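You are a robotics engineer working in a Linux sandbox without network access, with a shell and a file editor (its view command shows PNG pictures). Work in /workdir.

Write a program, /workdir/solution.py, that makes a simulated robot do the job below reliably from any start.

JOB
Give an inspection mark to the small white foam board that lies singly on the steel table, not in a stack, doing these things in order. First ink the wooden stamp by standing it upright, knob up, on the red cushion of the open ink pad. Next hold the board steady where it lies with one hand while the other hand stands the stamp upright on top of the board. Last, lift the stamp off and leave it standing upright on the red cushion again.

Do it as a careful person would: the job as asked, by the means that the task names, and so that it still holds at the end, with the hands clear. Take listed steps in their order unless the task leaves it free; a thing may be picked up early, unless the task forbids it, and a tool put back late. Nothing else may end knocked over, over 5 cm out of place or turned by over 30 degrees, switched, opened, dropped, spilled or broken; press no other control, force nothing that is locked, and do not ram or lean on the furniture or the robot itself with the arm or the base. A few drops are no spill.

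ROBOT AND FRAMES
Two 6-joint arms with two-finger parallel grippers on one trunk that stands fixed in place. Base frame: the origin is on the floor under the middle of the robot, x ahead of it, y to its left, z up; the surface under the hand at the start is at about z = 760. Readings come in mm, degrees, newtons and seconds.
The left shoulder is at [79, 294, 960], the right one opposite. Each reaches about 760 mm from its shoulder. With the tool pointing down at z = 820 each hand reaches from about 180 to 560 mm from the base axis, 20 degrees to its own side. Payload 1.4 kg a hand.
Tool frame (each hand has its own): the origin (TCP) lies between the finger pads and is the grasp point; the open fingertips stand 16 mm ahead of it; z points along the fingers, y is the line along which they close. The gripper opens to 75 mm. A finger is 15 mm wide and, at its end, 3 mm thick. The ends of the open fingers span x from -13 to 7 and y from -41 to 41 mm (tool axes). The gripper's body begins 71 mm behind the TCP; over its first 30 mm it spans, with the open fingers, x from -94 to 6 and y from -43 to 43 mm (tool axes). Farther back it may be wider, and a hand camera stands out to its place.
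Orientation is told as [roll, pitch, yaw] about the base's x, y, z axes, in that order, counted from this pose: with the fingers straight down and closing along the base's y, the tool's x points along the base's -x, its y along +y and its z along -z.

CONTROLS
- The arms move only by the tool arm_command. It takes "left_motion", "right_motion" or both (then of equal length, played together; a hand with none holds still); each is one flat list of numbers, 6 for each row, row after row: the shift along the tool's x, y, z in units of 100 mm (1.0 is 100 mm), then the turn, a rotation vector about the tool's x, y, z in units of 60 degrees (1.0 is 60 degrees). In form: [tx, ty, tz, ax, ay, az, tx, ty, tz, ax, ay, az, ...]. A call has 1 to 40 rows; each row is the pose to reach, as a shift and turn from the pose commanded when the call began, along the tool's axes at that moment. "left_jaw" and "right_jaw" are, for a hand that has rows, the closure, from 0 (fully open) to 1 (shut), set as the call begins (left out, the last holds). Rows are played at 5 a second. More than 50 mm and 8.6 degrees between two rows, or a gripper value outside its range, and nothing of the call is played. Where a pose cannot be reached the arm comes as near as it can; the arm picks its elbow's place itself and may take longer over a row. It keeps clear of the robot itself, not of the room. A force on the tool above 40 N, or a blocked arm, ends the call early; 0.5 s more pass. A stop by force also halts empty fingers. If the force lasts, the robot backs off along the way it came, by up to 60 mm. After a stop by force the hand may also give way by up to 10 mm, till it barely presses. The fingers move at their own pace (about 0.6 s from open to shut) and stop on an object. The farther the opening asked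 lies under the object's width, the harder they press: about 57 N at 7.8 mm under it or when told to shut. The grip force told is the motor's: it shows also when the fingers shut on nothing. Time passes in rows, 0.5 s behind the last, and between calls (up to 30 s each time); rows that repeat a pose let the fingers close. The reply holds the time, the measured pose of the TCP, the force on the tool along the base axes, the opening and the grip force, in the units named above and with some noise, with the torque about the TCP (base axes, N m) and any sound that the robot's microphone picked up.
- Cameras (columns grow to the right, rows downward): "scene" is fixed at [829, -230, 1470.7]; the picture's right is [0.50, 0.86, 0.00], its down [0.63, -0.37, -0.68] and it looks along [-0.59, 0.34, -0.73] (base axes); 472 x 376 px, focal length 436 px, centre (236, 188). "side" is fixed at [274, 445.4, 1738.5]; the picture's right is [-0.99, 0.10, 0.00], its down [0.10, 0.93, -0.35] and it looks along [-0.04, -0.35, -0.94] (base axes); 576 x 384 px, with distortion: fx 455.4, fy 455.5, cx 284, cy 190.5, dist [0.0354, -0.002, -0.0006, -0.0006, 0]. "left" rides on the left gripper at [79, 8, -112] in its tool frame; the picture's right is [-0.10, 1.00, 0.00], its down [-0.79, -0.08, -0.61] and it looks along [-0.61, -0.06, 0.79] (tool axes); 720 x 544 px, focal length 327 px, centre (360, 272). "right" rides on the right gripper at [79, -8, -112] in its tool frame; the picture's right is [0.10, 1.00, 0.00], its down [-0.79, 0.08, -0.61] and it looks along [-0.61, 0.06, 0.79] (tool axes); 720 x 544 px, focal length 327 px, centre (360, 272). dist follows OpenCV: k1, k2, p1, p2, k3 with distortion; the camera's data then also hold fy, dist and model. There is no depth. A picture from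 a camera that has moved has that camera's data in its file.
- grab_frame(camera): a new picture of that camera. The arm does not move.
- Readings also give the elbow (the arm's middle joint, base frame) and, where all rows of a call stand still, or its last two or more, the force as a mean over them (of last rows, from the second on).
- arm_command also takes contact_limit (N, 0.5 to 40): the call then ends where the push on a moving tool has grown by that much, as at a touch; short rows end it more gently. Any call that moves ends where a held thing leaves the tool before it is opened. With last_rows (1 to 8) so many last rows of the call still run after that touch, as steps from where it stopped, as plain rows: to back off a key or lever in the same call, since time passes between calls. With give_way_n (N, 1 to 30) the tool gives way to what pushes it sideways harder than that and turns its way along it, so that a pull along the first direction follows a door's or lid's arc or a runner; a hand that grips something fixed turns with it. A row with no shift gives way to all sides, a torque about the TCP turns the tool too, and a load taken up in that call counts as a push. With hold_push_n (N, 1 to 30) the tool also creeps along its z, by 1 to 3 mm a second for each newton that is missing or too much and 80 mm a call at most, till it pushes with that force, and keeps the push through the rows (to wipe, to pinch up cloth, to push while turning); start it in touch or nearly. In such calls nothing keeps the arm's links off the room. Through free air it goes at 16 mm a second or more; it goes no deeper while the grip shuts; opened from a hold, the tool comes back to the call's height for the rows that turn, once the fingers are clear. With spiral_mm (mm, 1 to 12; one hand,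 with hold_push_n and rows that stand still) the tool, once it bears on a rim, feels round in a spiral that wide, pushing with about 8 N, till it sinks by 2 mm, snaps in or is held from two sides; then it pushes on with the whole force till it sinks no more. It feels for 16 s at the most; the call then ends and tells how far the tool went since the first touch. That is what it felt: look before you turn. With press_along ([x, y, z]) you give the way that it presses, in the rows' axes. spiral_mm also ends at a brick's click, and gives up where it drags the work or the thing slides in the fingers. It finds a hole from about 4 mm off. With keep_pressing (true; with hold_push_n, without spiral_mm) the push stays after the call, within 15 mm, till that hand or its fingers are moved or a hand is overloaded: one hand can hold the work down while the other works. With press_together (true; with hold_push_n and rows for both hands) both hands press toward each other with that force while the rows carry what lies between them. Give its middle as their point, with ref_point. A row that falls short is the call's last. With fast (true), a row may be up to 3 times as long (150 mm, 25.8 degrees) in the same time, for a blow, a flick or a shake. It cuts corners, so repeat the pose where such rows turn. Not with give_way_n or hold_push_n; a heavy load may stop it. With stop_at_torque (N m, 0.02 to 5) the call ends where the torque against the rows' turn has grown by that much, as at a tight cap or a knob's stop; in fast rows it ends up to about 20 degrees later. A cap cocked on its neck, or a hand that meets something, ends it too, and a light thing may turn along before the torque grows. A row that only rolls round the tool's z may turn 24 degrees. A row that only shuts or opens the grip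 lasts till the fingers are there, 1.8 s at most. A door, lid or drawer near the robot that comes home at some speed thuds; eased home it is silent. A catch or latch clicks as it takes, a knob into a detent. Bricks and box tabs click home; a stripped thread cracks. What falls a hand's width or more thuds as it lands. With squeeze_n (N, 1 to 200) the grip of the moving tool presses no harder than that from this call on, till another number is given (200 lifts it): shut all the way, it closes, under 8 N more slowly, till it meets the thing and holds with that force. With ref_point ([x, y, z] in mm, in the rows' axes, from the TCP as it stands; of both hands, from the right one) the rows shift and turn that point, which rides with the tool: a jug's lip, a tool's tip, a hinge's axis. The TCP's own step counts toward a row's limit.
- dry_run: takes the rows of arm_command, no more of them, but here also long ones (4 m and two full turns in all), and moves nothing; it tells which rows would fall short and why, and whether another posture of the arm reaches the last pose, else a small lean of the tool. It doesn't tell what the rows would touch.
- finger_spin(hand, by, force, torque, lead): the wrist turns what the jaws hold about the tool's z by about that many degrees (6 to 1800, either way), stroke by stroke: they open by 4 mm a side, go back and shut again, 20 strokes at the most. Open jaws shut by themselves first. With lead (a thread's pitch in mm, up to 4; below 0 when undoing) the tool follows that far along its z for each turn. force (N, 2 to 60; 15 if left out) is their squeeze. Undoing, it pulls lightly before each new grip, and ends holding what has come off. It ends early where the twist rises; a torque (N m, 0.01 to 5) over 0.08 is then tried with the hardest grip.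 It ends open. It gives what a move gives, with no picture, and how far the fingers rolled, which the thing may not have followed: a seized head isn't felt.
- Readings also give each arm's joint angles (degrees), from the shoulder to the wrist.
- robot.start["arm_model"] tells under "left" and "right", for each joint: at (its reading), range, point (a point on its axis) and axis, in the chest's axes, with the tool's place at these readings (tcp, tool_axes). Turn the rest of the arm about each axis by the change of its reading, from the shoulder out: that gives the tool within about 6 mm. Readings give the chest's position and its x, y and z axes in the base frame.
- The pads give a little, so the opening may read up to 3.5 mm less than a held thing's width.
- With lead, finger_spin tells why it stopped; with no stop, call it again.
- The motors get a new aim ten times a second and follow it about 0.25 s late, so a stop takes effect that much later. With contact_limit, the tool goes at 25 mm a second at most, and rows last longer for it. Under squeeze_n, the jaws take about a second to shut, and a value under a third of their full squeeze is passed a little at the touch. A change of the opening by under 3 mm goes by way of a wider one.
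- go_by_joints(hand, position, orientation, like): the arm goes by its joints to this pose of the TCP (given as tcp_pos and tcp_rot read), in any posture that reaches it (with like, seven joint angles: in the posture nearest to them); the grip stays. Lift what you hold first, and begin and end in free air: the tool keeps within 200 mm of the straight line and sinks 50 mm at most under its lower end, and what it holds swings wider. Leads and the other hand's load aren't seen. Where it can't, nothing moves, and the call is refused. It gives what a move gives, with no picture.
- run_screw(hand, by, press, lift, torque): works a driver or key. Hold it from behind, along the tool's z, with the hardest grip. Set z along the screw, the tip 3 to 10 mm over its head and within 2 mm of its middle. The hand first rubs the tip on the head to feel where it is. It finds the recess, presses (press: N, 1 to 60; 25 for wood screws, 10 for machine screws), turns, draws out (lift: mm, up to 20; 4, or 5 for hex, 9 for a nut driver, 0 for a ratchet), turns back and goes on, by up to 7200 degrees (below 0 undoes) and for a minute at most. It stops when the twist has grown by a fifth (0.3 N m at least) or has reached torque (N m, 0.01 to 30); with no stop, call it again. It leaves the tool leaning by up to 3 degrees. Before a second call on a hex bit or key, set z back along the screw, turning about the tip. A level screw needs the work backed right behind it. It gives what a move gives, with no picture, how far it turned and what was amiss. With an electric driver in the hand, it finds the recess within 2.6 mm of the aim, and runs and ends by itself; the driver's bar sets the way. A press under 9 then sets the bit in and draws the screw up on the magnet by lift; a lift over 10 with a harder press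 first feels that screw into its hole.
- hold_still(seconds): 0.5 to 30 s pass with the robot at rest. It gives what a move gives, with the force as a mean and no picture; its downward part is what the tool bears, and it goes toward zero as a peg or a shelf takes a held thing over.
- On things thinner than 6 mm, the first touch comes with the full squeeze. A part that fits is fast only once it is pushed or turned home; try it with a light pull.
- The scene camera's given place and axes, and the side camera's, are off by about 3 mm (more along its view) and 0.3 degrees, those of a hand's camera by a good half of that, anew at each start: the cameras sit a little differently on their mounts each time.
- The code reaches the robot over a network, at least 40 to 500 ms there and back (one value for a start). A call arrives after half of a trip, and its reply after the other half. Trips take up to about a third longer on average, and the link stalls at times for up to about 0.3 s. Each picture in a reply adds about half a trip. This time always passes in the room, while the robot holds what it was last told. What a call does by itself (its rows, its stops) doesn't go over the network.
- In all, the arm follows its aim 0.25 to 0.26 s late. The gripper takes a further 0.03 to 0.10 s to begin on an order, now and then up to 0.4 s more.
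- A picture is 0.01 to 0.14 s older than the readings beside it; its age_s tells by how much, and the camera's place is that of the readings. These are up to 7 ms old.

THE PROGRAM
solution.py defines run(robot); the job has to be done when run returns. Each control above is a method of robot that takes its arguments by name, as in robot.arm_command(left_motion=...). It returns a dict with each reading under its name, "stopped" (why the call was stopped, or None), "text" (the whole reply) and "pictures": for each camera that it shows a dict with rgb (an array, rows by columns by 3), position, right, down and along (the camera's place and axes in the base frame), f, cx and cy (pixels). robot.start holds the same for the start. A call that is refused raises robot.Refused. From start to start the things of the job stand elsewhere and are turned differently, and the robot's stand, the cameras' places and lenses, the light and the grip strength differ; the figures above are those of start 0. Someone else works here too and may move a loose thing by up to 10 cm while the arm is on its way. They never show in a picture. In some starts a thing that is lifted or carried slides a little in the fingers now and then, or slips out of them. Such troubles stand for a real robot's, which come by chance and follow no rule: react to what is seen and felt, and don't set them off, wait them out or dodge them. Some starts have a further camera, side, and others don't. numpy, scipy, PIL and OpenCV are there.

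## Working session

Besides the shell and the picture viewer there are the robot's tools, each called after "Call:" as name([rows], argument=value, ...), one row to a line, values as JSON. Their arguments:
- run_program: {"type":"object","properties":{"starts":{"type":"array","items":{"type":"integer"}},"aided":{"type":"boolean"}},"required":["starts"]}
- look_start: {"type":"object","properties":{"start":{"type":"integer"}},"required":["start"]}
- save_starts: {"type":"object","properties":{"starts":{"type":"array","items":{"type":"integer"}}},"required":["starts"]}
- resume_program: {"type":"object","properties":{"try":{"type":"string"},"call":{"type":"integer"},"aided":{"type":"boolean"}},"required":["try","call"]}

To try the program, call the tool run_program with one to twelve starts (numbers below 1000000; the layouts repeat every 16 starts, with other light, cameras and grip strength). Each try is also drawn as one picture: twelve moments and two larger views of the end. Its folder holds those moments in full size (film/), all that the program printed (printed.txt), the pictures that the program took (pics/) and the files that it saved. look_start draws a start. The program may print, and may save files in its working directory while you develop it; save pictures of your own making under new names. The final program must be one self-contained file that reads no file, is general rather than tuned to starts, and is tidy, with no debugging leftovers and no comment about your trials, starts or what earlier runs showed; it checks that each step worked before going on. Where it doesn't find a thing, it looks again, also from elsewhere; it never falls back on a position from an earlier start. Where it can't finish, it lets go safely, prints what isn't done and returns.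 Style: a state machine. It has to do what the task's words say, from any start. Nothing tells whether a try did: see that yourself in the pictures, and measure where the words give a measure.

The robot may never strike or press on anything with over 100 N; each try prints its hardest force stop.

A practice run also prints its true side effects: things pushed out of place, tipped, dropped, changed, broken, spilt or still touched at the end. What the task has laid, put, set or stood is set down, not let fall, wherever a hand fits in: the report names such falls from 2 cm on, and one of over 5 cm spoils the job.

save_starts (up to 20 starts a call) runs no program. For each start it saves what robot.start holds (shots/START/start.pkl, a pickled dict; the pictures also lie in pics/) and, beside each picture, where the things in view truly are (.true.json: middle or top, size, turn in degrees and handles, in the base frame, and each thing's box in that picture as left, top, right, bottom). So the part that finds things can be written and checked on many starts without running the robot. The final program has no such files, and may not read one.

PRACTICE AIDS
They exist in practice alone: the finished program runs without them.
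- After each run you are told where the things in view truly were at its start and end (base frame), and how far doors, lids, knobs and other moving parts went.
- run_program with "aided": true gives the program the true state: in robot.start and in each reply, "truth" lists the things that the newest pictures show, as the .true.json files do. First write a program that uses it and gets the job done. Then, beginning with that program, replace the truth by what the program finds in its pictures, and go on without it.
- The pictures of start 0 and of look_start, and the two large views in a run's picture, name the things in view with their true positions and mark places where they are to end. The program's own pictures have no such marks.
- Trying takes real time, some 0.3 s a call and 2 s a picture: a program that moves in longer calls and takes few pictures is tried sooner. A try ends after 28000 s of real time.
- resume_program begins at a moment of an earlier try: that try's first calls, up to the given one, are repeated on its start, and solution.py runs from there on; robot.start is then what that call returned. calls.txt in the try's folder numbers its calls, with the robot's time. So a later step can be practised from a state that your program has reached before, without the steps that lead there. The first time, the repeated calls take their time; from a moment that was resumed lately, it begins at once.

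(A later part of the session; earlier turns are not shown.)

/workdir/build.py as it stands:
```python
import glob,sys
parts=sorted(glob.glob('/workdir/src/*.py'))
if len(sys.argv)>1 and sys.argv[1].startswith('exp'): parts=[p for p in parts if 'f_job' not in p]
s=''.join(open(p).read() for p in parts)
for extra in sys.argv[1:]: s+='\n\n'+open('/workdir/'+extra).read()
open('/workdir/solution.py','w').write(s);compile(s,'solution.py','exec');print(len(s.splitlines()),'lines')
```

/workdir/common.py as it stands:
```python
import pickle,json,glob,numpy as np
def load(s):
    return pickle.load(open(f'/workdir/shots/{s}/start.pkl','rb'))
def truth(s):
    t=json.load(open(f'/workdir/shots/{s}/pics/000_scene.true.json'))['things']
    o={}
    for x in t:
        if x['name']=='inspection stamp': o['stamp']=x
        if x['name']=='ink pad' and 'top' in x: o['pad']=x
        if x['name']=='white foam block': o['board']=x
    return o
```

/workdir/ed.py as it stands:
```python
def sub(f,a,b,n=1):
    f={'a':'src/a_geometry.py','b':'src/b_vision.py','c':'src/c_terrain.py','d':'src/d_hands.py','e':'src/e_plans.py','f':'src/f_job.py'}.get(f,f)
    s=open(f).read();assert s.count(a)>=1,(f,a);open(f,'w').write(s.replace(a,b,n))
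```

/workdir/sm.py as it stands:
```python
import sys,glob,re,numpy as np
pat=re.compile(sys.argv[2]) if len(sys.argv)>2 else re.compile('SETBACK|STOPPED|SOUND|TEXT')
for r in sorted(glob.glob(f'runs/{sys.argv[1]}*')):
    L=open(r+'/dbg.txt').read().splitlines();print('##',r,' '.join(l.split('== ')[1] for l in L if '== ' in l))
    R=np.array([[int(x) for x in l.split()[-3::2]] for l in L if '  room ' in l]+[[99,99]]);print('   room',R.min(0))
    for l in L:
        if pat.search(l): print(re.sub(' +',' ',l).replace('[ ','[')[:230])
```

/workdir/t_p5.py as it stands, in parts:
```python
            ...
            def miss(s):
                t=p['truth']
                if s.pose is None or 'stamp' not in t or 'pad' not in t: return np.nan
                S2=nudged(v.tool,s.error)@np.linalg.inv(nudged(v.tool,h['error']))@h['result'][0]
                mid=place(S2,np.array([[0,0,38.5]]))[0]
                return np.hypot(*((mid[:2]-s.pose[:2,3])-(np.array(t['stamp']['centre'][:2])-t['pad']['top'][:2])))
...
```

```bash
cd /workdir && sed -n '/== put_back/,$p' runs/029_start36/dbg.txt | sed 's/  */ /g; s/\[ /[/g' | cut -c1-200; sed -n '/== put_back/,/== survey/p' runs/025_start28/dbg.txt | sed 's/  */ /g; s/\[ /[/g' | cut -c1-200;  sed -n '/== ink/,/== hold/p' runs/029_start36/dbg.txt | sed 's/  */ /g; s/\[ /[/g' | cut -c1-200
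```

```text
[61 t 111] == put_back
[63 t 116] held (63, 'left') q0.85 [408.5 182.5 795.4] yaw 98 lean 1.2 d [-0.8 0.5 0.2 -0.2 0.9 -0.4] | true [408.0, 184.0, 833.0] yaw -80.0 tilt 1 foot 794.0
[63 t 116] find (63, 'left') pad q0.68 [408.2 177.9 773.8] yaw 98 lean 0.1 err [-1.9 -0.1 1.5 -6.8 3.4 3.7] 0.3s | true [408.0, 180.0, 774.0] yaw 99.0 tilt None foot 0
[64 t 118] l glide [-2.7 0.1 -2.0 0.1 0.7 -0.1] lag [-0.1 0.7 0.2 -1.0 0.2 -0.1] F [2.9, 0.5, 0.4]
[65 t 119] l glide [-0.9 1.0 -1.8 0.3 0.5 0.1] lag [0.2 0.3 0.1 -1.0 0.0 0.2] F [-2.0, 1.1, 0.5]
[65 t 119] l settle [-0.9 1.0 -1.8 0.3 0.5 0.1]
[66 t 121] l touch_down [6.7 -2.9 0.8 -0.6 -1.6 0.1] F [0.1, -0.7, 3.9]
[67 t 121] held (67, 'left') q0.84 [416.4 174.0 774.5] yaw 98 lean 1.7 d [-0.2 -0.4 0.0 0.0 0.0 -0.1] | true [413.0, 174.0, 813.0] yaw -80.0 tilt 3 foot 774.0
[68 t 123] l glide [2.5 -1.3 2.0 -0.2 -0.2 -0.0] lag [0.1 -0.7 -0.8 0.5 -0.1 0.1] F [0.0, 0.0, -2.9]
[69 t 123] held (69, 'left') q0.87 [419.3 172.8 796.5] yaw 98 lean 2.2 d [0.2 0.3 -0.0 -0.1 -0.2 -0.0] | true [416.0, 172.0, 835.0] yaw -80.0 tilt 3 foot 795.0
[70 t 124] l glide [-2.8 0.5 -2.9 0.1 0.9 -0.2] lag [-0.2 0.5 0.2 -0.1 0.3 -0.1] F [0.9, -0.1, 2.1]
[71 t 125] l glide [-0.8 0.3 -1.8 -0.0 0.2 -0.1] lag [-0.2 -0.2 0.0 -0.6 0.3 0.2] F [0.1, 0.5, 0.2]
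[71 t 125] l settle [-0.8 0.3 -1.8 -0.0 0.2 -0.1]
[72 t 128] l touch_down [5.4 -3.0 0.6 -0.5 -1.5 0.3] F [-1.7, 0.8, 4.9]
[73 t 128] held (73, 'left') q0.85 [414.6 174.0 774.6] yaw 99 lean 0.9 d [-0.6 -0.3 0.3 0.3 0.6 0.1] | true [413.0, 175.0, 813.0] yaw -80.0 tilt 3 foot 774.0
[75 t 131] l set_opening 62.0 61.9 0.1
[76 t 131] held (76, 'left') q0.89 [415.6 174.0 774.4] yaw 99 lean 2.1 d [-0.1 0.3 -1.2 -0.7 2.9 0.1] | true [415.0, 175.0, 812.0] yaw -80.0 tilt 0 foot 774.0
[76 t 131] == survey
[76 t 131] l set_opening 62.0 61.9 0.1
[78 t 138] l travel [3.1 0.7 1.8 -0.1 -0.4 0.1] q [20.0 -1.0 103.0 69.0 -1.0 5.0]
[79 t 140] r glide [-1.4 -0.6 -4.3 0.2 0.4 0.2] lag [0.1 -0.8 -0.6 0.3 -0.4 0.2] F [-5.1, -1.1, -1.0]
[81 t 150] r travel [1.5 -0.4 3.2 -0.3 -0.5 0.2] q [-20.0 -1.0 103.0 70.0 1.0 -5.0]
[83 t 150] find (82, 'scene') board q0.99 [602.6 12.0 794.2] yaw 56 lean 0.0 err 0.0s | true [601.0, 16.0, 777.0] yaw 56.0 tilt 0 foot 760.0
[83 t 150] find (82, 'scene') pad q0.85 [421.5 171.6 773.8] yaw 102 lean 0.1 err 0.1s | true [421.0, 175.0, 774.0] yaw 102.0 tilt None foot 0
[83 t 150] find (82, 'scene') stamp q0.93 [416.5 170.7 774.0] yaw 101 lean 0.0 err 0.0s | true [415.0, 175.0, 812.0] yaw -80.0 tilt 0 foot 774.0
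[83 t 150] find (83, 'side') board q0.99 [601.4 14.3 794.2] yaw 56 lean 0.1 err 0.0s | true [601.0, 16.0, 777.0] yaw 56.0 tilt 0 foot 760.0
[83 t 150] find (83, 'side') pad q0.96 [420.5 174.0 773.8] yaw 102 lean 0.0 err 0.0s | true [421.0, 175.0, 774.0] yaw 102.0 tilt None foot 0
[83 t 150] find (83, 'side') stamp q0.96 [415.5 175.0 774.0] yaw 99 lean 0.0 err 0.0s | true [415.0, 175.0, 812.0] yaw -80.0 tilt 0 foot 774.0
[67 t 128] == put_back
[69 t 135] held (69, 'left') q0.86 [356.6 266.0 801.2] yaw -129 lean 1.1 d [0.5 -0.7 -0.3 -0.3 1.2 0.2] | true [352.0, 254.0, 842.0] yaw -129.0 tilt 1 foot 804.0
[69 t 135] find (69, 'left') pad q0.80 [357.4 273.0 773.9] yaw -129 lean 0.2 err [0.5 7.0 -2.4 2.3 0.3 -2.2] 0.7s | true [357.0, 263.0, 774.0] yaw -129.0 tilt None foot 0
[70 t 138] l glide [-0.3 -0.9 -0.8 -0.1 0.3 0.1] lag [0.3 0.3 0.5 -1.1 -0.3 0.5] F [1.6, -3.0, -0.1]
[70 t 138] l settle [-0.3 -0.9 -0.8 -0.1 0.3 0.1]
[72 t 142] l touch_down [5.7 -0.0 -4.5 -0.0 -1.5 0.0] F [-2.2, -0.8, 6.9]
[73 t 142] held (73, 'left') q0.87 [363.6 272.9 769.6] yaw -129 lean 0.6 d [-0.9 -0.0 0.1 -0.0 0.8 0.5] | true [358.0, 265.0, 813.0] yaw -130.0 tilt 2 foot 774.0
[75 t 146] l set_opening 62.0 62.0 0.0
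[76 t 146] held (76, 'left') q0.89 [363.8 273.2 770.1] yaw -129 lean 1.4 d [-0.4 1.0 -0.3 1.2 1.6 0.1] | true [359.0, 264.0, 812.0] yaw -130.0 tilt 0 foot 774.0
[76 t 146] == survey
[15 t 26] == ink
[17 t 34] held (17, 'left') q0.84 [401.1 176.7 790.4] yaw 97 lean 3.7 d [-2.2 -3.3 -2.2 -3.4 1.3 -1.8] | true [396.0, 180.0, 837.0] yaw -81.0 tilt 4 foot 796.0
[17 t 34] find (17, 'left') pad q0.82 [410.5 181.0 773.8] yaw 98 lean 0.1 err [-5.0 -0.6 1.1 -3.2 3.5 5.2] 0.4s | true [406.0, 181.0, 774.0] yaw 99.0 tilt None foot 0
[18 t 36] l glide [1.1 0.8 -1.1 0.0 0.5 -0.1] lag [-0.4 0.2 -0.1 -1.1 0.4 0.0] F [-6.4, 0.7, 0.3]
[18 t 36] l settle [1.1 0.8 -1.1 0.0 0.5 -0.1]
[19 t 38] l touch_down [1.9 0.2 -2.0 0.1 -0.2 0.0] F [-0.4, 0.6, 4.9]
[20 t 38] held (20, 'left') q0.82 [412.9 181.2 772.1] yaw 98 lean 0.3 d [0.3 -0.1 0.3 0.1 0.1 -0.1] | true [409.0, 186.0, 813.0] yaw -80.0 tilt 1 foot 774.0
[22 t 42] l set_opening 62.0 62.6 0.0
[23 t 42] held (23, 'left') q0.94 [413.6 181.5 772.2] yaw 98 lean 1.0 d [0.0 0.1 -0.4 0.0 -0.7 0.1] | true [409.0, 185.0, 812.0] yaw -80.0 tilt 0 foot 774.0
[23 t 42] == hold
```

```bash
cd /workdir && cat > t_td.py <<'EOF'
import glob,re,sys,numpy as np
np.set_printoptions(precision=1,suppress=True,linewidth=170,floatmode='fixed',sign=' ')
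R={}
for r in sorted(sum((glob.glob(f'runs/{p}*') for p in sys.argv[1:]),[])):
    st=None
    L=open(r+'/dbg.txt').read().splitlines()
    for i,l in enumerate(L):
        if '== ' in l: st=l.split('== ')[1]
        if 'touch_down [' in l:
            d=np.array(re.search(r'touch_down \[(.*?)\]',l).group(1).split(),float)
            h=[m for m in L[i:i+4] if 'held' in m];f=re.search(r'tilt (\S+) foot (\S+)',h[0]) if h else None
            R.setdefault(st,[]).append(np.r_[np.hypot(*d[:2]),d[2],np.linalg.norm(d[3:]),(float(f.group(1)),float(f.group(2))) if f else (np.nan,np.nan)])
for k,v in R.items():
    v=np.array(v);print(k,len(v),'xy,z,angle,tilt,foot');print(np.nanpercentile(v,[0,10,50,90,100],axis=0).T)
EOF
python t_td.py 017 025 028 029
```

```text
ink 30 xy,z,angle,tilt,foot
[[  0.2   0.5   1.1   1.9   2.7]
 [ -3.3  -2.2  -0.3   1.2   3.0]
 [  0.1   0.2   0.3   0.6   0.7]
 [  0.0   0.0   1.0   2.0   2.0]
 [774.0 774.0 774.0 774.0 774.0]]
mark 29 xy,z,angle,tilt,foot
[[  0.2   0.3   0.9   1.8   2.6]
 [ -6.4  -5.4  -2.6   0.4   3.1]
 [  0.0   0.1   0.3   0.5   0.7]
 [  0.0   0.0   1.0   2.9   5.0]
 [780.0 780.0 781.0 782.0 782.0]]
put_back 29 xy,z,angle,tilt,foot
[[  0.1   0.3   2.3   5.6   7.3]
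 [ -4.5  -3.4  -1.3   0.8   2.1]
 [  0.1   0.1   0.8   1.6   2.1]
 [  0.0   0.0   1.0   2.2   4.0]
 [774.0 774.0 774.0 774.0 774.0]]
recover 7 xy,z,angle,tilt,foot
[[  0.6   0.7   1.6   3.4   4.0]
 [-12.5  -7.9  -3.0   1.1   2.4]
 [  0.2   0.2   0.4   0.9   0.9]
 [  1.0   1.0   1.0   1.0   1.0]
 [760.0 760.0 767.0 774.0 774.0]]
```

```bash
cd /workdir && python - <<'EOF'
from ed import sub
sub('f','np.hypot(*miss[:2]) < 8 and','np.hypot(*miss[:2]) < 10 and')
EOF
python mkflt.py 43=noside 44=noside,drop2:0.5:x:0 45=noside 46=noside,drop1:0.4:x:56 47=drop3:0.3:x:0 48=noside,drop3:0.6:x:-57 && python build.py dbg.py flt.py
```

```text
1738 lines
```

Call:
run_program(starts=[43,44,45,46,47,48], aided=true)

```text
start 43: the program ran to its end; ended at 167 s after 72 calls; force stops 0; side effects: none; picture: runs/030_start43/film.png
truly, at the start (base frame, mm): inspection stamp middle [434.0, -161.0, 798.0], turned 15.0 degrees; ink pad top [390.0, 252.0, 774.0], turned -38.0 degrees; white foam block middle [421.0, 15.0, 777.0], turned -25.0 degrees; ink pad middle [412.0, 281.0, 768.0], turned -38.0 degrees; check scale tare button middle [496.0, -510.0, 779.0], slid to -0.0 (shut 0.0, open 2.0); zero key middle [489.0, -297.0, 797.0], slid to -0.0 (shut 0.0, open 5.0); count key middle [489.0, -258.0, 797.0], slid to -0.0 (shut 0.0, open 5.0); tally counter middle [505.0, -275.0, 783.0], turned -90.0 degrees; gold label sticker middle [495.0, -635.0, 760.0], turned -90.0 degrees; check scale middle [585.0, -460.0, 769.0], turned -93.0 degrees; sticker backing card middle [535.0, -615.0, 760.0], turned -90.0 degrees; second hooked bottom flap middle [530.0, 406.0, 773.0], turned to 2.5 degrees (shut 90.0, open 0.0); second hooked bottom flap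 middle [543.0, 408.0, 789.0], turned to 3.7 degrees (shut 90.0, open 0.0); second hooked bottom flap middle [541.0, 410.0, 786.0], turned to 3.5 degrees (shut 90.0, open 0.0); second hooked bottom flap middle [532.0, 408.0, 770.0], turned to 2.2 degrees (shut 90.0, open 0.0); second hooked bottom flap middle [540.0, 412.0, 783.0], turned to 2.7 degrees (shut 90.0, open 0.0)
truly, at the end (base frame, mm): inspection stamp middle [392.0, 251.0, 812.0], turned 142.0 degrees; ink pad top [392.0, 252.0, 774.0], turned -38.0 degrees; white foam block middle [421.0, 14.0, 777.0], turned -25.0 degrees; ink pad middle [414.0, 280.0, 768.0], turned -38.0 degrees; zero key middle [489.0, -297.0, 797.0], slid to -0.0 (shut 0.0, open 5.0); count key middle [489.0, -258.0, 797.0], slid to -0.0 (shut 0.0, open 5.0); bottom tongue flap middle [539.0, 430.0, 791.0], turned to -3.5 degrees (shut 90.0, open 0.0); bottom tongue flap middle [537.0, 431.0, 788.0], turned to -3.8 degrees (shut 90.0, open 0.0); check scale tare button middle [496.0, -510.0, 779.0], slid to -0.0 (shut 0.0, open 2.0); bottom tongue flap middle [528.0, 428.0, 775.0], turned to -2.6 degrees (shut 90.0, open 0.0); bottom tongue flap middle [536.0, 433.0, 785.0], turned to -3.2 degrees (shut 90.0, open 0.0); second hooked bottom flap middle [530.0, 406.0, 773.0], turned to 2.5 degrees (shut 90.0, open 0.0); second hooked bottom flap middle [543.0, 408.0, 789.0], turned to 3.7 degrees (shut 90.0, open 0.0); bottom tongue flap middle [535.0, 435.0, 781.0], turned to -2.5 degrees (shut 90.0, open 0.0); tally counter middle [505.0, -275.0, 783.0], turned -90.0 degrees; bottom tongue flap middle [534.0, 436.0, 778.0], turned to -2.3 degrees (shut 90.0, open 0.0)
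truly, parts that move: check scale tare button slides from 0 (shut) to 2 (open) mm: -0 at the start, -0 to -0 on the way, -0 at the end; zero key slides from 0 (shut) to 5 (open) mm: -0 at the start, -0 to -0 on the way, -0 at the end; count key slides from 0 (shut) to 5 (open) mm: -0 at the start, -0 to -0 on the way, -0 at the end; second hooked bottom flap turns from 90 (shut) to 0 (open) degrees: 2.5 at the start, 2.5 to 2.5 on the way, 2.5 at the end; second hooked bottom flap turns from 90 (shut) to 0 (open) degrees: 3.7 at the start, 3.7 to 3.7 on the way, 3.7 at the end; second hooked bottom flap turns from 90 (shut) to 0 (open) degrees: 3.5 at the start, 3.5 to 3.5 on the way, 3.5 at the end; second hooked bottom flap turns from 90 (shut) to 0 (open) degrees: 2.2 at the start, 2.2 to 2.2 on the way, 2.2 at the end; second hooked bottom flap turns from 90 (shut) to 0 (open) degrees: 2.7 at the start, 2.7 to 2.7 on the way, 2.7 at the end
The board is marked, and the stamp stands on its cushion.

start 44: the program ran to its end; ended at 334 s after 144 calls; force stops 0; side effects: none; picture: runs/030_start44/film.png
truly, at the start (base frame, mm): inspection stamp middle [290.0, -143.0, 798.0], turned 156.0 degrees; ink pad top [357.0, 263.0, 774.0], turned -129.0 degrees; white foam block middle [446.0, -55.0, 777.0], turned 139.0 degrees; ink pad middle [385.0, 240.0, 768.0], turned -129.0 degrees; count key middle [439.0, -308.0, 797.0], slid to -0.0 (shut 0.0, open 5.0); zero key middle [439.0, -347.0, 797.0], slid to -0.0 (shut 0.0, open 5.0); tally counter middle [455.0, -325.0, 783.0], turned -90.0 degrees; second hooked bottom flap middle [493.0, 358.0, 789.0], turned to 3.7 degrees (shut 90.0, open 0.0); second hooked bottom flap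 middle [480.0, 356.0, 773.0], turned to 2.5 degrees (shut 90.0, open 0.0); second hooked bottom flap middle [491.0, 360.0, 786.0], turned to 3.5 degrees (shut 90.0, open 0.0); second hooked bottom flap middle [490.0, 362.0, 783.0], turned to 2.7 degrees (shut 90.0, open 0.0); second hooked bottom flap middle [509.0, 357.0, 791.0], turned to 2.5 degrees (shut 90.0, open 0.0); second hooked bottom flap middle [489.0, 363.0, 779.0], turned to 2.5 degrees (shut 90.0, open 0.0); second hooked bottom flap middle [523.0, 353.0, 798.0], turned to 3.6 degrees (shut 90.0, open 0.0); second hooked bottom flap middle [488.0, 365.0, 776.0], turned to 2.3 degrees (shut 90.0, open 0.0); bottom tongue flap middle [489.0, 380.0, 791.0], turned to -3.5 degrees (shut 90.0, open 0.0)
truly, at the end (base frame, mm): inspection stamp middle [361.0, 263.0, 812.0], turned 50.0 degrees; ink pad top [365.0, 262.0, 774.0], turned -131.0 degrees; white foam block middle [445.0, -51.0, 777.0], turned 139.0 degrees; zero key middle [439.0, -347.0, 797.0], slid to -0.0 (shut 0.0, open 5.0); count key middle [439.0, -308.0, 797.0], slid to -0.0 (shut 0.0, open 5.0); tally counter middle [455.0, -325.0, 783.0], turned -90.0 degrees; bottom tongue flap middle [489.0, 380.0, 791.0], turned to -3.5 degrees (shut 90.0, open 0.0); bottom tongue flap middle [487.0, 381.0, 788.0], turned to -3.8 degrees (shut 90.0, open 0.0); ink pad middle [392.0, 239.0, 768.0], turned -131.0 degrees; bottom tongue flap middle [486.0, 383.0, 785.0], turned to -3.2 degrees (shut 90.0, open 0.0); bottom tongue flap middle [485.0, 385.0, 781.0], turned to -2.5 degrees (shut 90.0, open 0.0); bottom tongue flap middle [478.0, 378.0, 775.0], turned to -2.6 degrees (shut 90.0, open 0.0); bottom tongue flap middle [484.0, 386.0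, 778.0], turned to -2.3 degrees (shut 90.0, open 0.0); second hooked bottom flap middle [493.0, 358.0, 789.0], turned to 3.7 degrees (shut 90.0, open 0.0); second hooked bottom flap middle [491.0, 360.0, 786.0], turned to 3.5 degrees (shut 90.0, open 0.0); bottom tongue flap middle [502.0, 378.0, 794.0], turned to -3.7 degrees (shut 90.0, open 0.0)
truly, parts that move: count key slides from 0 (shut) to 5 (open) mm: -0 at the start, -0 to -0 on the way, -0 at the end; zero key slides from 0 (shut) to 5 (open) mm: -0 at the start, -0 to -0 on the way, -0 at the end; second hooked bottom flap turns from 90 (shut) to 0 (open) degrees: 3.7 at the start, 3.7 to 3.7 on the way, 3.7 at the end; second hooked bottom flap turns from 90 (shut) to 0 (open) degrees: 2.5 at the start, 2.5 to 2.5 on the way, 2.5 at the end; second hooked bottom flap turns from 90 (shut) to 0 (open) degrees: 3.5 at the start, 3.5 to 3.5 on the way, 3.5 at the end; second hooked bottom flap turns from 90 (shut) to 0 (open) degrees: 2.7 at the start, 2.7 to 2.7 on the way, 2.7 at the end; second hooked bottom flap turns from 90 (shut) to 0 (open) degrees: 2.5 at the start, 2.5 to 2.5 on the way, 2.5 at the end; second hooked bottom flap turns from 90 (shut) to 0 (open) degrees: 2.5 at the start, 2.5 to 2.5 on the way, 2.5 at the end
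Could not stand the stamp on the held board: the left arm stopped short: injected.
The board is marked, and the stamp stands on its cushion.

start 45: the program ran to its end; ended at 169 s after 74 calls; force stops 0; side effects: none; picture: runs/030_start45/film.png
truly, at the start (base frame, mm): inspection stamp middle [395.0, -15.0, 798.0], turned -92.0 degrees; ink pad top [414.0, 201.0, 774.0], turned -96.0 degrees; white foam block middle [550.0, -4.0, 777.0], turned 140.0 degrees; ink pad middle [450.0, 197.0, 768.0], turned -96.0 degrees; count key middle [489.0, -258.0, 797.0], slid to -0.0 (shut 0.0, open 5.0); zero key middle [489.0, -297.0, 797.0], slid to -0.0 (shut 0.0, open 5.0); tally counter middle [505.0, -275.0, 783.0], turned -90.0 degrees; second hooked bottom flap middle [530.0, 406.0, 773.0], turned to 2.5 degrees (shut 90.0, open 0.0); second hooked bottom flap middle [543.0, 408.0, 789.0], turned to 3.7 degrees (shut 90.0, open 0.0); second hooked bottom flap middle [541.0, 410.0, 786.0], turned to 3.5 degrees (shut 90.0, open 0.0); second hooked bottom flap middle [532.0, 408.0, 770.0], turned to 2.2 degrees (shut 90.0, open 0.0); second hooked bottom flap middle [540.0, 412.0, 783.0], turned to 2.7 degrees (shut 90.0, open 0.0); second hooked bottom flap middle [539.0, 413.0, 779.0], turned to 2.5 degrees (shut 90.0, open 0.0); second hooked bottom flap middle [559.0, 407.0, 791.0], turned to 2.5 degrees (shut 90.0, open 0.0); second hooked bottom flap middle [534.0, 410.0, 767.0], turned to 2.0 degrees (shut 90.0, open 0.0); second hooked bottom flap middle [538.0, 415.0, 776.0], turned to 2.3 degrees (shut 90.0, open 0.0)
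truly, at the end (base frame, mm): inspection stamp middle [412.0, 203.0, 812.0], turned -95.0 degrees; ink pad top [415.0, 200.0, 774.0], turned -96.0 degrees; white foam block middle [550.0, -4.0, 777.0], turned 140.0 degrees; zero key middle [489.0, -297.0, 797.0], slid to -0.0 (shut 0.0, open 5.0); count key middle [489.0, -258.0, 797.0], slid to -0.0 (shut 0.0, open 5.0); check scale tare button middle [496.0, -511.0, 779.0], slid to -0.0 (shut 0.0, open 2.0); bottom tongue flap middle [539.0, 430.0, 791.0], turned to -3.5 degrees (shut 90.0, open 0.0); tally counter middle [505.0, -275.0, 783.0], turned -90.0 degrees; ink pad middle [451.0, 196.0, 768.0], turned -96.0 degrees; bottom tongue flap middle [565.0, 424.0, 800.0], turned to -3.5 degrees (shut 90.0, open 0.0); bottom tongue flap middle [562.0, 431.0, 797.0], turned to -3.7 degrees (shut 90.0, open 0.0); notched bottom flap middle [551.0, 526.0, 789.0], turned to 3.2 degrees (shut 90.0, open 0.0); first hooked bottom flap middle [558.0, 514.0, 790.0], turned to -1.7 degrees (shut 90.0, open 0.0); notched bottom flap middle [549.0, 527.0, 786.0], turned to 3.0 degrees (shut 90.0, open 0.0); notched bottom flap middle [556.0, 525.0, 792.0], turned to 2.0 degrees (shut 90.0, open 0.0); notched bottom flap middle [563.0, 521.0, 798.0], turned to 3.5 degrees (shut 90.0, open 0.0)
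truly, parts that move: count key slides from 0 (shut) to 5 (open) mm: -0 at the start, -0 to -0 on the way, -0 at the end; zero key slides from 0 (shut) to 5 (open) mm: -0 at the start, -0 to -0 on the way, -0 at the end; second hooked bottom flap turns from 90 (shut) to 0 (open) degrees: 2.5 at the start, 2.5 to 2.5 on the way, 2.5 at the end; second hooked bottom flap turns from 90 (shut) to 0 (open) degrees: 3.7 at the start, 3.7 to 3.7 on the way, 3.7 at the end; second hooked bottom flap turns from 90 (shut) to 0 (open) degrees: 3.5 at the start, 3.5 to 3.5 on the way, 3.5 at the end; second hooked bottom flap turns from 90 (shut) to 0 (open) degrees: 2.2 at the start, 2.2 to 2.2 on the way, 2.2 at the end; second hooked bottom flap turns from 90 (shut) to 0 (open) degrees: 2.7 at the start, 2.7 to 2.7 on the way, 2.7 at the end; second hooked bottom flap turns from 90 (shut) to 0 (open) degrees: 2.5 at the start, 2.5 to 2.5 on the way, 2.5 at the end
The board is marked, and the stamp stands on its cushion.

start 46: the program ran to its end; ended at 337 s after 162 calls; force stops 0; side effects: none; picture: runs/030_start46/film.png
truly, at the start (base frame, mm): inspection stamp middle [387.0, -210.0, 798.0], turned 141.0 degrees; ink pad top [262.0, 211.0, 774.0], turned -78.0 degrees; white foam block middle [531.0, -106.0, 777.0], turned -100.0 degrees; ink pad middle [297.0, 219.0, 768.0], turned -78.0 degrees; count key middle [489.0, -258.0, 797.0], slid to -0.0 (shut 0.0, open 5.0); zero key middle [489.0, -297.0, 797.0], slid to -0.0 (shut 0.0, open 5.0); tally counter middle [505.0, -275.0, 783.0], turned -90.0 degrees
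truly, at the end (base frame, mm): inspection stamp middle [269.0, 209.0, 812.0], turned 103.0 degrees; ink pad top [270.0, 207.0, 774.0], turned -78.0 degrees; white foam block middle [533.0, -104.0, 777.0], turned -100.0 degrees; ink pad middle [305.0, 215.0, 768.0], turned -78.0 degrees; zero key middle [489.0, -297.0, 797.0], slid to -0.0 (shut 0.0, open 5.0); count key middle [489.0, -258.0, 797.0], slid to -0.0 (shut 0.0, open 5.0); bottom tongue flap middle [539.0, 430.0, 791.0], turned to -3.5 degrees (shut 90.0, open 0.0); bottom tongue flap middle [528.0, 428.0, 775.0], turned to -2.6 degrees (shut 90.0, open 0.0); check scale tare button middle [496.0, -511.0, 779.0], slid to -0.0 (shut 0.0, open 2.0); second hooked bottom flap middle [530.0, 406.0, 773.0], turned to 2.5 degrees (shut 90.0, open 0.0); second hooked bottom flap middle [543.0, 408.0, 789.0], turned to 3.7 degrees (shut 90.0, open 0.0); tally counter middle [505.0, -275.0, 783.0], turned -90.0 degrees; bottom tongue flap middle [552.0, 428.0, 794.0], turned to -3.7 degrees (shut 90.0, open 0.0); second hooked bottom flap middle [559.0, 407.0, 791.0], turned to 2.5 degrees (shut 90.0, open 0.0); bottom tongue flap middle [565.0, 424.0, 800.0], turned to -3.5 degrees (shut 90.0, open 0.0); bottom tongue flap middle [562.0, 431.0, 797.0], turned to -3.7 degrees (shut 90.0, open 0.0)
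truly, parts that move: count key slides from 0 (shut) to 5 (open) mm: -0 at the start, -0 to -0 on the way, -0 at the end; zero key slides from 0 (shut) to 5 (open) mm: -0 at the start, -0 to -0 on the way, -0 at the end; bottom tongue flap turns from 90 (shut) to 0 (open) degrees: -3.5 at the start, -3.5 to -3.5 on the way, -3.5 at the end; bottom tongue flap turns from 90 (shut) to 0 (open) degrees: -3.8 at the start, -3.8 to -3.8 on the way, -3.8 at the end; bottom tongue flap turns from 90 (shut) to 0 (open) degrees: -2.6 at the start, -2.6 to -2.6 on the way, -2.6 at the end; second hooked bottom flap turns from 90 (shut) to 0 (open) degrees: 2.5 at the start, 2.5 to 2.5 on the way, 2.5 at the end; bottom tongue flap turns from 90 (shut) to 0 (open) degrees: -3.2 at the start, -3.2 to -3.2 on the way, -3.2 at the end; second hooked bottom flap turns from 90 (shut) to 0 (open) degrees: 3.7 at the start, 3.7 to 3.7 on the way, 3.7 at the end
Could not ink the stamp on the cushion: the right arm stopped short: injected.
Could not stand the stamp on the held board: the left arm does not reach.
The board is marked, and the stamp stands on its cushion.

start 47: the program ran to its end; ended at 250 s after 116 calls; force stops 0; side effects: stamp tipped; stamp was dropped, not set down; inspection stamp was let fall 6 cm into its place; picture: runs/030_start47/film.png
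truly, at the start (base frame, mm): inspection stamp middle [357.0, -186.0, 798.0], turned 89.0 degrees; ink pad top [419.0, 249.0, 774.0], turned 81.0 degrees; white foam block middle [496.0, -132.0, 777.0], turned -104.0 degrees; count key middle [489.0, -258.0, 797.0], slid to -0.0 (shut 0.0, open 5.0); zero key middle [489.0, -297.0, 797.0], slid to -0.0 (shut 0.0, open 5.0); tally counter middle [505.0, -275.0, 783.0], turned -90.0 degrees; ink pad middle [383.0, 255.0, 768.0], turned 81.0 degrees; check scale tare button middle [496.0, -511.0, 779.0], slid to -0.0 (shut 0.0, open 2.0); check scale middle [585.0, -460.0, 769.0], turned -93.0 degrees; second hooked bottom flap middle [530.0, 406.0, 773.0], turned to 2.5 degrees (shut 90.0, open 0.0); second hooked bottom flap middle [543.0, 408.0, 789.0], turned to 3.7 degrees (shut 90.0, open 0.0); second hooked bottom flap middle [541.0, 410.0, 786.0], turned to 3.5 degrees (shut 90.0, open 0.0); second hooked bottom flap middle [540.0, 412.0, 783.0], turned to 2.7 degrees (shut 90.0, open 0.0); second hooked bottom flap middle [539.0, 413.0, 779.0], turned to 2.5 degrees (shut 90.0, open 0.0); second hooked bottom flap middle [559.0, 407.0, 791.0], turned to 2.5 degrees (shut 90.0, open 0.0); second hooked bottom flap middle [538.0, 415.0, 776.0], turned to 2.3 degrees (shut 90.0, open 0.0)
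truly, at the end (base frame, mm): inspection stamp middle [299.0, -33.0, 782.0], turned -168.0 degrees; ink pad top [419.0, 249.0, 774.0], turned 81.0 degrees; white foam block middle [414.0, -135.0, 777.0], turned -104.0 degrees; ink pad middle [383.0, 255.0, 768.0], turned 81.0 degrees; zero key middle [489.0, -297.0, 797.0], slid to -0.0 (shut 0.0, open 5.0); count key middle [489.0, -258.0, 797.0], slid to -0.0 (shut 0.0, open 5.0); bottom tongue flap middle [539.0, 430.0, 791.0], turned to -3.5 degrees (shut 90.0, open 0.0); check scale tare button middle [496.0, -511.0, 779.0], slid to -0.0 (shut 0.0, open 2.0); bottom tongue flap middle [537.0, 431.0, 788.0], turned to -3.8 degrees (shut 90.0, open 0.0); bottom tongue flap middle [528.0, 428.0, 775.0], turned to -2.6 degrees (shut 90.0, open 0.0); second hooked bottom flap middle [530.0, 406.0, 773.0], turned to 2.5 degrees (shut 90.0, open 0.0); bottom tongue flap middle [536.0, 433.0, 785.0], turned to -3.2 degrees (shut 90.0, open 0.0); second hooked bottom flap middle [543.0, 408.0, 789.0], turned to 3.7 degrees (shut 90.0, open 0.0); second hooked bottom flap middle [541.0, 410.0, 786.0], turned to 3.5 degrees (shut 90.0, open 0.0); bottom tongue flap middle [535.0, 435.0, 781.0], turned to -2.5 degrees (shut 90.0, open 0.0); second hooked bottom flap middle [540.0, 412.0, 783.0], turned to 2.7 degrees (shut 90.0, open 0.0)
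truly, parts that move: count key slides from 0 (shut) to 5 (open) mm: -0 at the start, -0 to -0 on the way, -0 at the end; zero key slides from 0 (shut) to 5 (open) mm: -0 at the start, -0 to -0 on the way, -0 at the end; check scale tare button slides from 0 (shut) to 2 (open) mm: -0 at the start, -0 to -0 on the way, -0 at the end; second hooked bottom flap turns from 90 (shut) to 0 (open) degrees: 2.5 at the start, 2.5 to 2.5 on the way, 2.5 at the end; second hooked bottom flap turns from 90 (shut) to 0 (open) degrees: 3.7 at the start, 3.7 to 3.7 on the way, 3.7 at the end; second hooked bottom flap turns from 90 (shut) to 0 (open) degrees: 3.5 at the start, 3.5 to 3.5 on the way, 3.5 at the end; second hooked bottom flap turns from 90 (shut) to 0 (open) degrees: 2.7 at the start, 2.7 to 2.7 on the way, 2.7 at the end; second hooked bottom flap turns from 90 (shut) to 0 (open) degrees: 2.5 at the start, 2.5 to 2.5 on the way, 2.5 at the end
Could not leave the stamp on the cushion: the left arm stopped short: injected.
Could not take the stamp: no hand can take the stamp where it lies.
Could not take the stamp: no hand can take the stamp where it lies.
Could not take the stamp: no hand can take the stamp where it lies.
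Could not take the stamp: no hand can take the stamp where it lies.
Could not take the stamp: no hand can take the stamp where it lies.
Not done: leave the stamp on the cushion.
The stamp was not upright when last seen.

start 48: the program ran to its end; ended at 287 s after 127 calls; force stops 0; side effects: none; picture: runs/030_start48/film.png
truly, at the start (base frame, mm): inspection stamp middle [221.0, -30.0, 798.0], turned 1.0 degrees; ink pad top [307.0, 349.0, 774.0], turned -102.0 degrees; white foam block middle [443.0, -60.0, 777.0], turned 117.0 degrees; ink pad middle [342.0, 342.0, 768.0], turned -102.0 degrees; count key middle [439.0, -208.0, 797.0], slid to -0.0 (shut 0.0, open 5.0); zero key middle [439.0, -247.0, 797.0], slid to -0.0 (shut 0.0, open 5.0); tally counter middle [455.0, -225.0, 783.0], turned -90.0 degrees; second hooked bottom flap middle [493.0, 458.0, 789.0], turned to 3.7 degrees (shut 90.0, open 0.0); second hooked bottom flap middle [480.0, 456.0, 773.0], turned to 2.5 degrees (shut 90.0, open 0.0); second hooked bottom flap middle [491.0, 460.0, 786.0], turned to 3.5 degrees (shut 90.0, open 0.0); second hooked bottom flap middle [509.0, 457.0, 791.0], turned to 2.5 degrees (shut 90.0, open 0.0); second hooked bottom flap middle [523.0, 453.0, 798.0], turned to 3.6 degrees (shut 90.0, open 0.0); second hooked bottom flap middle [490.0, 462.0, 783.0], turned to 2.7 degrees (shut 90.0, open 0.0); second hooked bottom flap middle [489.0, 463.0, 779.0], turned to 2.5 degrees (shut 90.0, open 0.0); second hooked bottom flap middle [488.0, 465.0, 776.0], turned to 2.3 degrees (shut 90.0, open 0.0); second hooked bottom flap middle [520.0, 461.0, 795.0], turned to 3.2 degrees (shut 90.0, open 0.0)
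truly, at the end (base frame, mm): inspection stamp middle [303.0, 350.0, 812.0], turned 78.0 degrees; ink pad top [307.0, 349.0, 774.0], turned -102.0 degrees; white foam block middle [443.0, -60.0, 777.0], turned 117.0 degrees; ink pad middle [342.0, 342.0, 768.0], turned -102.0 degrees; check scale tare button middle [446.0, -461.0, 779.0], slid to -0.0 (shut 0.0, open 2.0); zero key middle [439.0, -247.0, 797.0], slid to -0.0 (shut 0.0, open 5.0); second hooked bottom flap middle [493.0, 458.0, 789.0], turned to 3.7 degrees (shut 90.0, open 0.0); second hooked bottom flap middle [491.0, 460.0, 786.0], turned to 3.5 degrees (shut 90.0, open 0.0); second hooked bottom flap middle [480.0, 456.0, 773.0], turned to 2.5 degrees (shut 90.0, open 0.0); bottom tongue flap middle [489.0, 480.0, 791.0], turned to -3.5 degrees (shut 90.0, open 0.0); bottom tongue flap middle [487.0, 481.0, 788.0], turned to -3.8 degrees (shut 90.0, open 0.0); second hooked bottom flap middle [490.0, 462.0, 783.0], turned to 2.7 degrees (shut 90.0, open 0.0); bottom tongue flap middle [486.0, 483.0, 785.0], turned to -3.2 degrees (shut 90.0, open 0.0); bottom tongue flap middle [478.0, 478.0, 775.0], turned to -2.6 degrees (shut 90.0, open 0.0); bottom tongue flap middle [485.0, 485.0, 781.0], turned to -2.5 degrees (shut 90.0, open 0.0); bottom tongue flap middle [502.0, 478.0, 794.0], turned to -3.7 degrees (shut 90.0, open 0.0)
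truly, parts that move: count key slides from 0 (shut) to 5 (open) mm: -0 at the start, -0 to -0 on the way, -0 at the end; zero key slides from 0 (shut) to 5 (open) mm: -0 at the start, -0 to -0 on the way, -0 at the end; second hooked bottom flap turns from 90 (shut) to 0 (open) degrees: 3.7 at the start, 3.7 to 3.7 on the way, 3.7 at the end; second hooked bottom flap turns from 90 (shut) to 0 (open) degrees: 2.5 at the start, 2.5 to 2.5 on the way, 2.5 at the end; second hooked bottom flap turns from 90 (shut) to 0 (open) degrees: 3.5 at the start, 3.5 to 3.5 on the way, 3.5 at the end; second hooked bottom flap turns from 90 (shut) to 0 (open) degrees: 2.5 at the start, 2.5 to 2.5 on the way, 2.5 at the end; second hooked bottom flap turns from 90 (shut) to 0 (open) degrees: 3.6 at the start, 3.6 to 3.6 on the way, 3.6 at the end; second hooked bottom flap turns from 90 (shut) to 0 (open) degrees: 2.7 at the start, 2.7 to 2.7 on the way, 2.7 at the end
Could not leave the stamp on the cushion: the left arm stopped short: injected.
The board is marked, and the stamp stands on its cushion.
```

```bash
cd /workdir && python sm.py 030 && sed -n '/INJECTED DROP/,$p' runs/030_start47/dbg.txt | sed 's/  */ /g; s/\[ /[/g' | cut -c1-200 | head -24; grep -B14 'does not reach' runs/030_start46/dbg.txt | sed 's/  */ /g; s/\[ /[/g' | cut -c1-220; ls runs/030_start47/film | tail -3
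```

```text
## runs/030_start43 survey fetch ink hold mark put_back survey
   room [23 31]
## runs/030_start44 survey fetch ink hold mark recover survey fetch stop_over fetch ink hold mark put_back survey
   room [34 43]
[49 t 113] !! SETBACK mark the left arm stopped short: injected
## runs/030_start45 survey fetch ink hold mark put_back survey
   room [28 35]
## runs/030_start46 survey fetch ink recover survey fetch stop_over fetch fetch ink hold mark recover survey hold mark put_back survey
   room [32 38]
[20 t 41] !! SETBACK ink the right arm stopped short: injected
[96 t 204] !! SETBACK mark the left arm does not reach
## runs/030_start47 survey fetch ink hold hold mark put_back recover survey fetch recover survey fetch recover survey fetch recover survey fetch recover survey fetch give_up
   room [40 41]
[70 t 144] !! SETBACK put_back the left arm stopped short: injected
[84 t 177] !! SETBACK fetch no hand can take the stamp where it lies
[92 t 193] !! SETBACK fetch no hand can take the stamp where it lies
[100 t 211] !! SETBACK fetch no hand can take the stamp where it lies
[108 t 229] !! SETBACK fetch no hand can take the stamp where it lies
[116 t 250] !! SETBACK fetch no hand can take the stamp where it lies
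## runs/030_start48 survey fetch ink hold mark put_back recover survey fetch stop_over fetch put_back survey
   room [28 38]
[77 t 174] !! SETBACK put_back the left arm stopped short: injected
[70 t 144] INJECTED DROP
[70 t 144] !! SETBACK put_back the left arm stopped short: injected
[70 t 144] == recover
[70 t 144] == survey
[73 t 154] l travel [1.9 -0.8 -0.1 -0.2 -0.1 -0.3] q [20.0 -1.0 104.0 69.0 -1.0 5.0]
[74 t 155] r glide [2.0 0.4 1.1 0.2 -0.4 0.1] lag [0.0 -0.6 -0.3 0.4 0.0 -0.1] F [1.8, -0.4, -2.4]
[76 t 164] r travel [0.0 -0.7 2.3 0.2 -0.5 -0.2] q [-20.0 -2.0 104.0 70.0 1.0 -5.0]
[78 t 164] find (77, 'scene') board q0.99 [410.4 -142.8 794.0] yaw 76 lean 0.5 err 0.0s | true [414.0, -135.0, 777.0] yaw -104.0 tilt 0 foot 760.0
[78 t 164] find (77, 'scene') pad q0.91 [416.0 241.9 773.7] yaw 80 lean 0.3 err 0.0s | true [419.0, 249.0, 774.0] yaw 81.0 tilt None foot 0
[78 t 164] find (77, 'scene') stamp q0.00 None err 0.7s | true [299.0, -33.0, 782.0] yaw -168.0 tilt 107 foot 743.0
[78 t 164] find (78, 'side') board q0.99 [421.2 -134.5 794.0] yaw 76 lean 0.1 err 0.0s | true [414.0, -135.0, 777.0] yaw -104.0 tilt 0 foot 760.0
[78 t 164] find (78, 'side') pad q0.99 [425.1 247.3 773.7] yaw 81 lean 0.0 err 0.0s | true [419.0, 249.0, 774.0] yaw 81.0 tilt None foot 0
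[78 t 164] find (78, 'side') stamp q0.68 [343.3 -26.6 789.5] yaw 13 lean 106.0 err 1.5s | true [299.0, -33.0, 782.0] yaw -168.0 tilt 107 foot 743.0
[79 t 168] l travel [1.0 -0.1 0.6 -0.0 -0.3 -0.2] q [-0.0 -4.0 106.0 69.0 -0.0 0.0]
[80 t 168] find (80, 'left') stamp q0.42 [319.7 -30.1 760.0] yaw 92 lean 0.0 err [-0.0 0.0 0.1 -0.2 0.2 -0.0] 1.9s | true [299.0, -33.0, 782.0] yaw -168.0 tilt 107 foot 743.0
[81 t 172] l travel [0.6 0.7 0.4 0.0 -0.0 -0.3] q [20.0 -1.0 104.0 70.0 -1.0 5.0]
[82 t 174] r travel [-0.4 -0.3 0.3 -0.2 0.4 -0.1] q [0.0 -4.0 105.0 69.0 -0.0 0.0]
[83 t 174] find (83, 'right') stamp q0.88 [351.1 -17.0 789.5] yaw 6 lean 105.9 err [0.0 0.0 -1.0 -2.2 -1.1 0.0] 0.9s | true [299.0, -33.0, 782.0] yaw -168.0 tilt 107 foot 743.0
[84 t 177] r travel [-0.5 0.5 -1.3 0.5 0.4 0.5] q [-20.0 -1.0 104.0 70.0 1.0 -6.0]
[84 t 177] == fetch
[84 t 177] !! SETBACK fetch no hand can take the stamp where it lies
[84 t 177] == recover
[84 t 177] == survey
[86 t 177] find (85, 'scene') board q0.99 [410.4 -142.7 794.1] yaw 76 lean 0.5 err 0.0s | true [414.0, -135.0, 777.0] yaw -104.0 tilt 0 foot 760.0
[84 t 183] r glide [-0.3 1.2 -0.5 -0.0 -0.0 0.2] lag [0.1 0.6 0.3 -0.1 0.3 0.2] F [0.4, -0.2, 2.1]
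[84 t 183] r settle [-0.3 1.2 -0.5 -0.0 -0.0 0.2]
[86 t 186] r bearing [0.49, -0.14, 2.5]
[88 t 189] r bearing [-0.62, -0.13, 7.54]
[88 t 189] == mark
[88 t 189] l set_opening 62.0 61.9 0.0
[89 t 195] l travel [0.8 1.1 0.6 0.2 -0.3 0.1] q [9.0 -31.0 148.0 49.0 -42.0 74.0]
[90 t 195] find (90, 'left') stamp q0.98 [262.9 211.5 774.0] yaw -79 lean 0.2 err [0.8 0.5 -2.0 1.1 5.2 1.5] 0.2s | true [260.0, 215.0, 812.0] yaw 102.0 tilt 0 foot 774.0
[92 t 198] find (92, 'left') stamp q0.94 [262.5 206.9 774.1] yaw -79 lean 0.1 err [1.0 3.1 -5.2 0.7 4.3 1.3] 0.2s | true [260.0, 215.0, 812.0] yaw 102.0 tilt 0 foot 774.0
[93 t 199] l glide [-0.7 0.3 0.6 -0.0 -0.2 -0.1] lag [-0.4 0.2 -0.7 0.2 0.4 -0.7] F [0.3, 1.6, -2.3]
[93 t 199] l settle [-0.7 0.3 0.6 -0.0 -0.2 -0.1]
[94 t 202] l set_opening 0 26.6 35.0
[95 t 204] l glide [-0.1 -0.1 -0.6 0.1 0.7 -0.0] lag [-0.4 -0.8 -0.2 -0.1 0.4 -0.4] F [0.3, -0.3, -3.1]
[96 t 204] held (96, 'left') q0.89 [261.7 206.5 793.6] yaw -79 lean 1.0 d [-0.1 -0.3 0.1 -0.2 0.3 0.1] | true [259.0, 215.0, 832.0] yaw 102.0 tilt 1 foot 793.0
[96 t 204] !! SETBACK mark the left arm does not reach
09_198s.png
10_229s.png
11_250s.png
```

```bash
cd /workdir && cat t_cov.py t_plan.py
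```

```text
import sys,os
os.environ['OMP_NUM_THREADS']='1';os.environ['OPENBLAS_NUM_THREADS']='1'
from t_plan import *
from multiprocessing import Pool
cv2.setNumThreads(1)
def setup(s):
    rig=Rig(FakeRobot(s));T=tposes(truth(s))
    cl=np.zeros(CELLS.shape[:2],bool)
    for c in ('scene','side'): cl|=clutter_in(rig_view(rig,c),T)
    return rig,T,cl&(((CELLS[...,1]<-150)&(CELLS[...,0]>400))|((CELLS[...,1]>380)&(CELLS[...,0]>450)))
def rig_view(rig,c):
    v=View(rig.readings['pictures'][c])
    for h in rig.hands: v.shade(*h.balls(),np.zeros(6))
    return v
def board(s):
    rig,T,cl=setup(s);rng=np.random.default_rng(s);out=[];B=T['board'];T['stamp']=T['pad']
    for a in range(0,360,60):
        T['board']=shift(95*np.cos(np.radians(a)),95*np.sin(np.radians(a)))@B
        ring=place(T['board'],corners(np.linspace(-76,76,9),np.linspace(-52,52,7),(0,)))
        if (Terrain({'pad':T['pad']},cl).height(ring,1)>TABLE).mean()>0.1: out.append('--');continue
        t=time.time()
        try: m=plan_marking(rig.hands,T,Terrain(T,cl,['stamp']),Terrain(T,cl));out.append(f"{T['board'][:2,3].round().astype(int)}{m.stamper.name[0]}{m.cost:.0f}/{time.time()-t:.0f}s")
        except Setback: out.append(f"{T['board'][:2,3].round().astype(int)}FAIL")
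    print(s,*out,flush=True)
def fallen(s):
    rig,T0,cl=setup(s);rng=np.random.default_rng(s);res=[]
    while len(res)<3:
        T=dict(T0);e=T['stamp'] if rng.random()<.4 else T['board'];u=rng.random()
        p=T['pad'][:2,3]*u+e[:2,3]*(1-u)+rng.normal(0,25,2)
        T['stamp']=shift(*p,TABLE)@turn('z',rng.uniform(0,360))@FALLEN[0]
        if (surface_under(place(T['stamp'],STAMP_BOX),T)>TABLE).any() or p[0]<200 or min(-within(T[n],h,place(T['stamp'],STAMP_BOX)).max() for n,h in(('pad',TRAY_HALF),('board',BOARD_HALF)))>12: continue
        t=time.time();r=''
        try:
            for i in range(4):
                tr,last=plan_transfer(rig.hands,T,Terrain(T,cl,['stamp']));r+=f'{tr.hand.name[0]}{tr.cost:.0f}{"" if lean(tr.goal)<5 else "L"},';T['stamp']=tr.goal
                if last: break
            else: r+='LOOP'
        except Setback: r+='FAIL'
        res.append(r+f'{time.time()-t:.0f}s')
    print(s,*res,sep='  ',flush=True)
if __name__=='__main__': Pool(2).map(globals()[sys.argv[1]],range(16),1)
from dev import *
import sys
class FakeRobot:
    Refused=ValueError
    def __init__(s,n): s.start=load(n)
def azt(T):
    z=T[:3,2];return np.array([np.degrees(np.arctan2(z[1],z[0])),lean(T@FINGERS_DOWN),np.degrees(np.arcsin(T[2,1])),np.degrees(np.arcsin(T[2,0]))]).round()
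if __name__=='__main__':
  for s in range(16):
    rig=Rig(FakeRobot(s));T=tposes(truth(s));cl=clutter_in(View(rig.readings['pictures']['scene']),T)&(CELLS[...,1]<-150)&(CELLS[...,0]>400)
    t0=time.time();out=[]
    for i in range(3):
        ter=Terrain(T,cl,['stamp']);tr,last=plan_transfer(rig.hands,T,ter);out.append(f"{tr.hand.name[0]} c{tr.cost:.1f} {azt(T['stamp']@tr.grip)[:2]}->{azt(tr.goal@tr.grip)[:1]}{'' if last else tr.goal[:2,3]}");T['stamp']=tr.goal
        if last: break
    t1=time.time();m=plan_marking(rig.hands,T,ter,Terrain(T,cl));h=m.stamper.other
    st=m.stamper.balls(m.stamper.joints_to(np.vstack([(PRESSED@T['board']@m.mark)[None],carry_path(T['stamp'],T['board']@m.mark,ter)])@m.grip),OPENING);hb=h.balls(h.joints_to(PRESSED@T['board']@m.hold),0)
    print(s,*out,f'{t1-t0:.1f}s |',m.stamper.name[0],round(m.cost,1),azt(T['board']@m.mark@m.grip)[:2],m.mark[:2,3],'hold',place(m.hold,FINGERTIP)[0,:2],azt(T['board']@m.hold),'room',room_between(st,hb).min().round(),f'{time.time()-t1:.1f}s')
```

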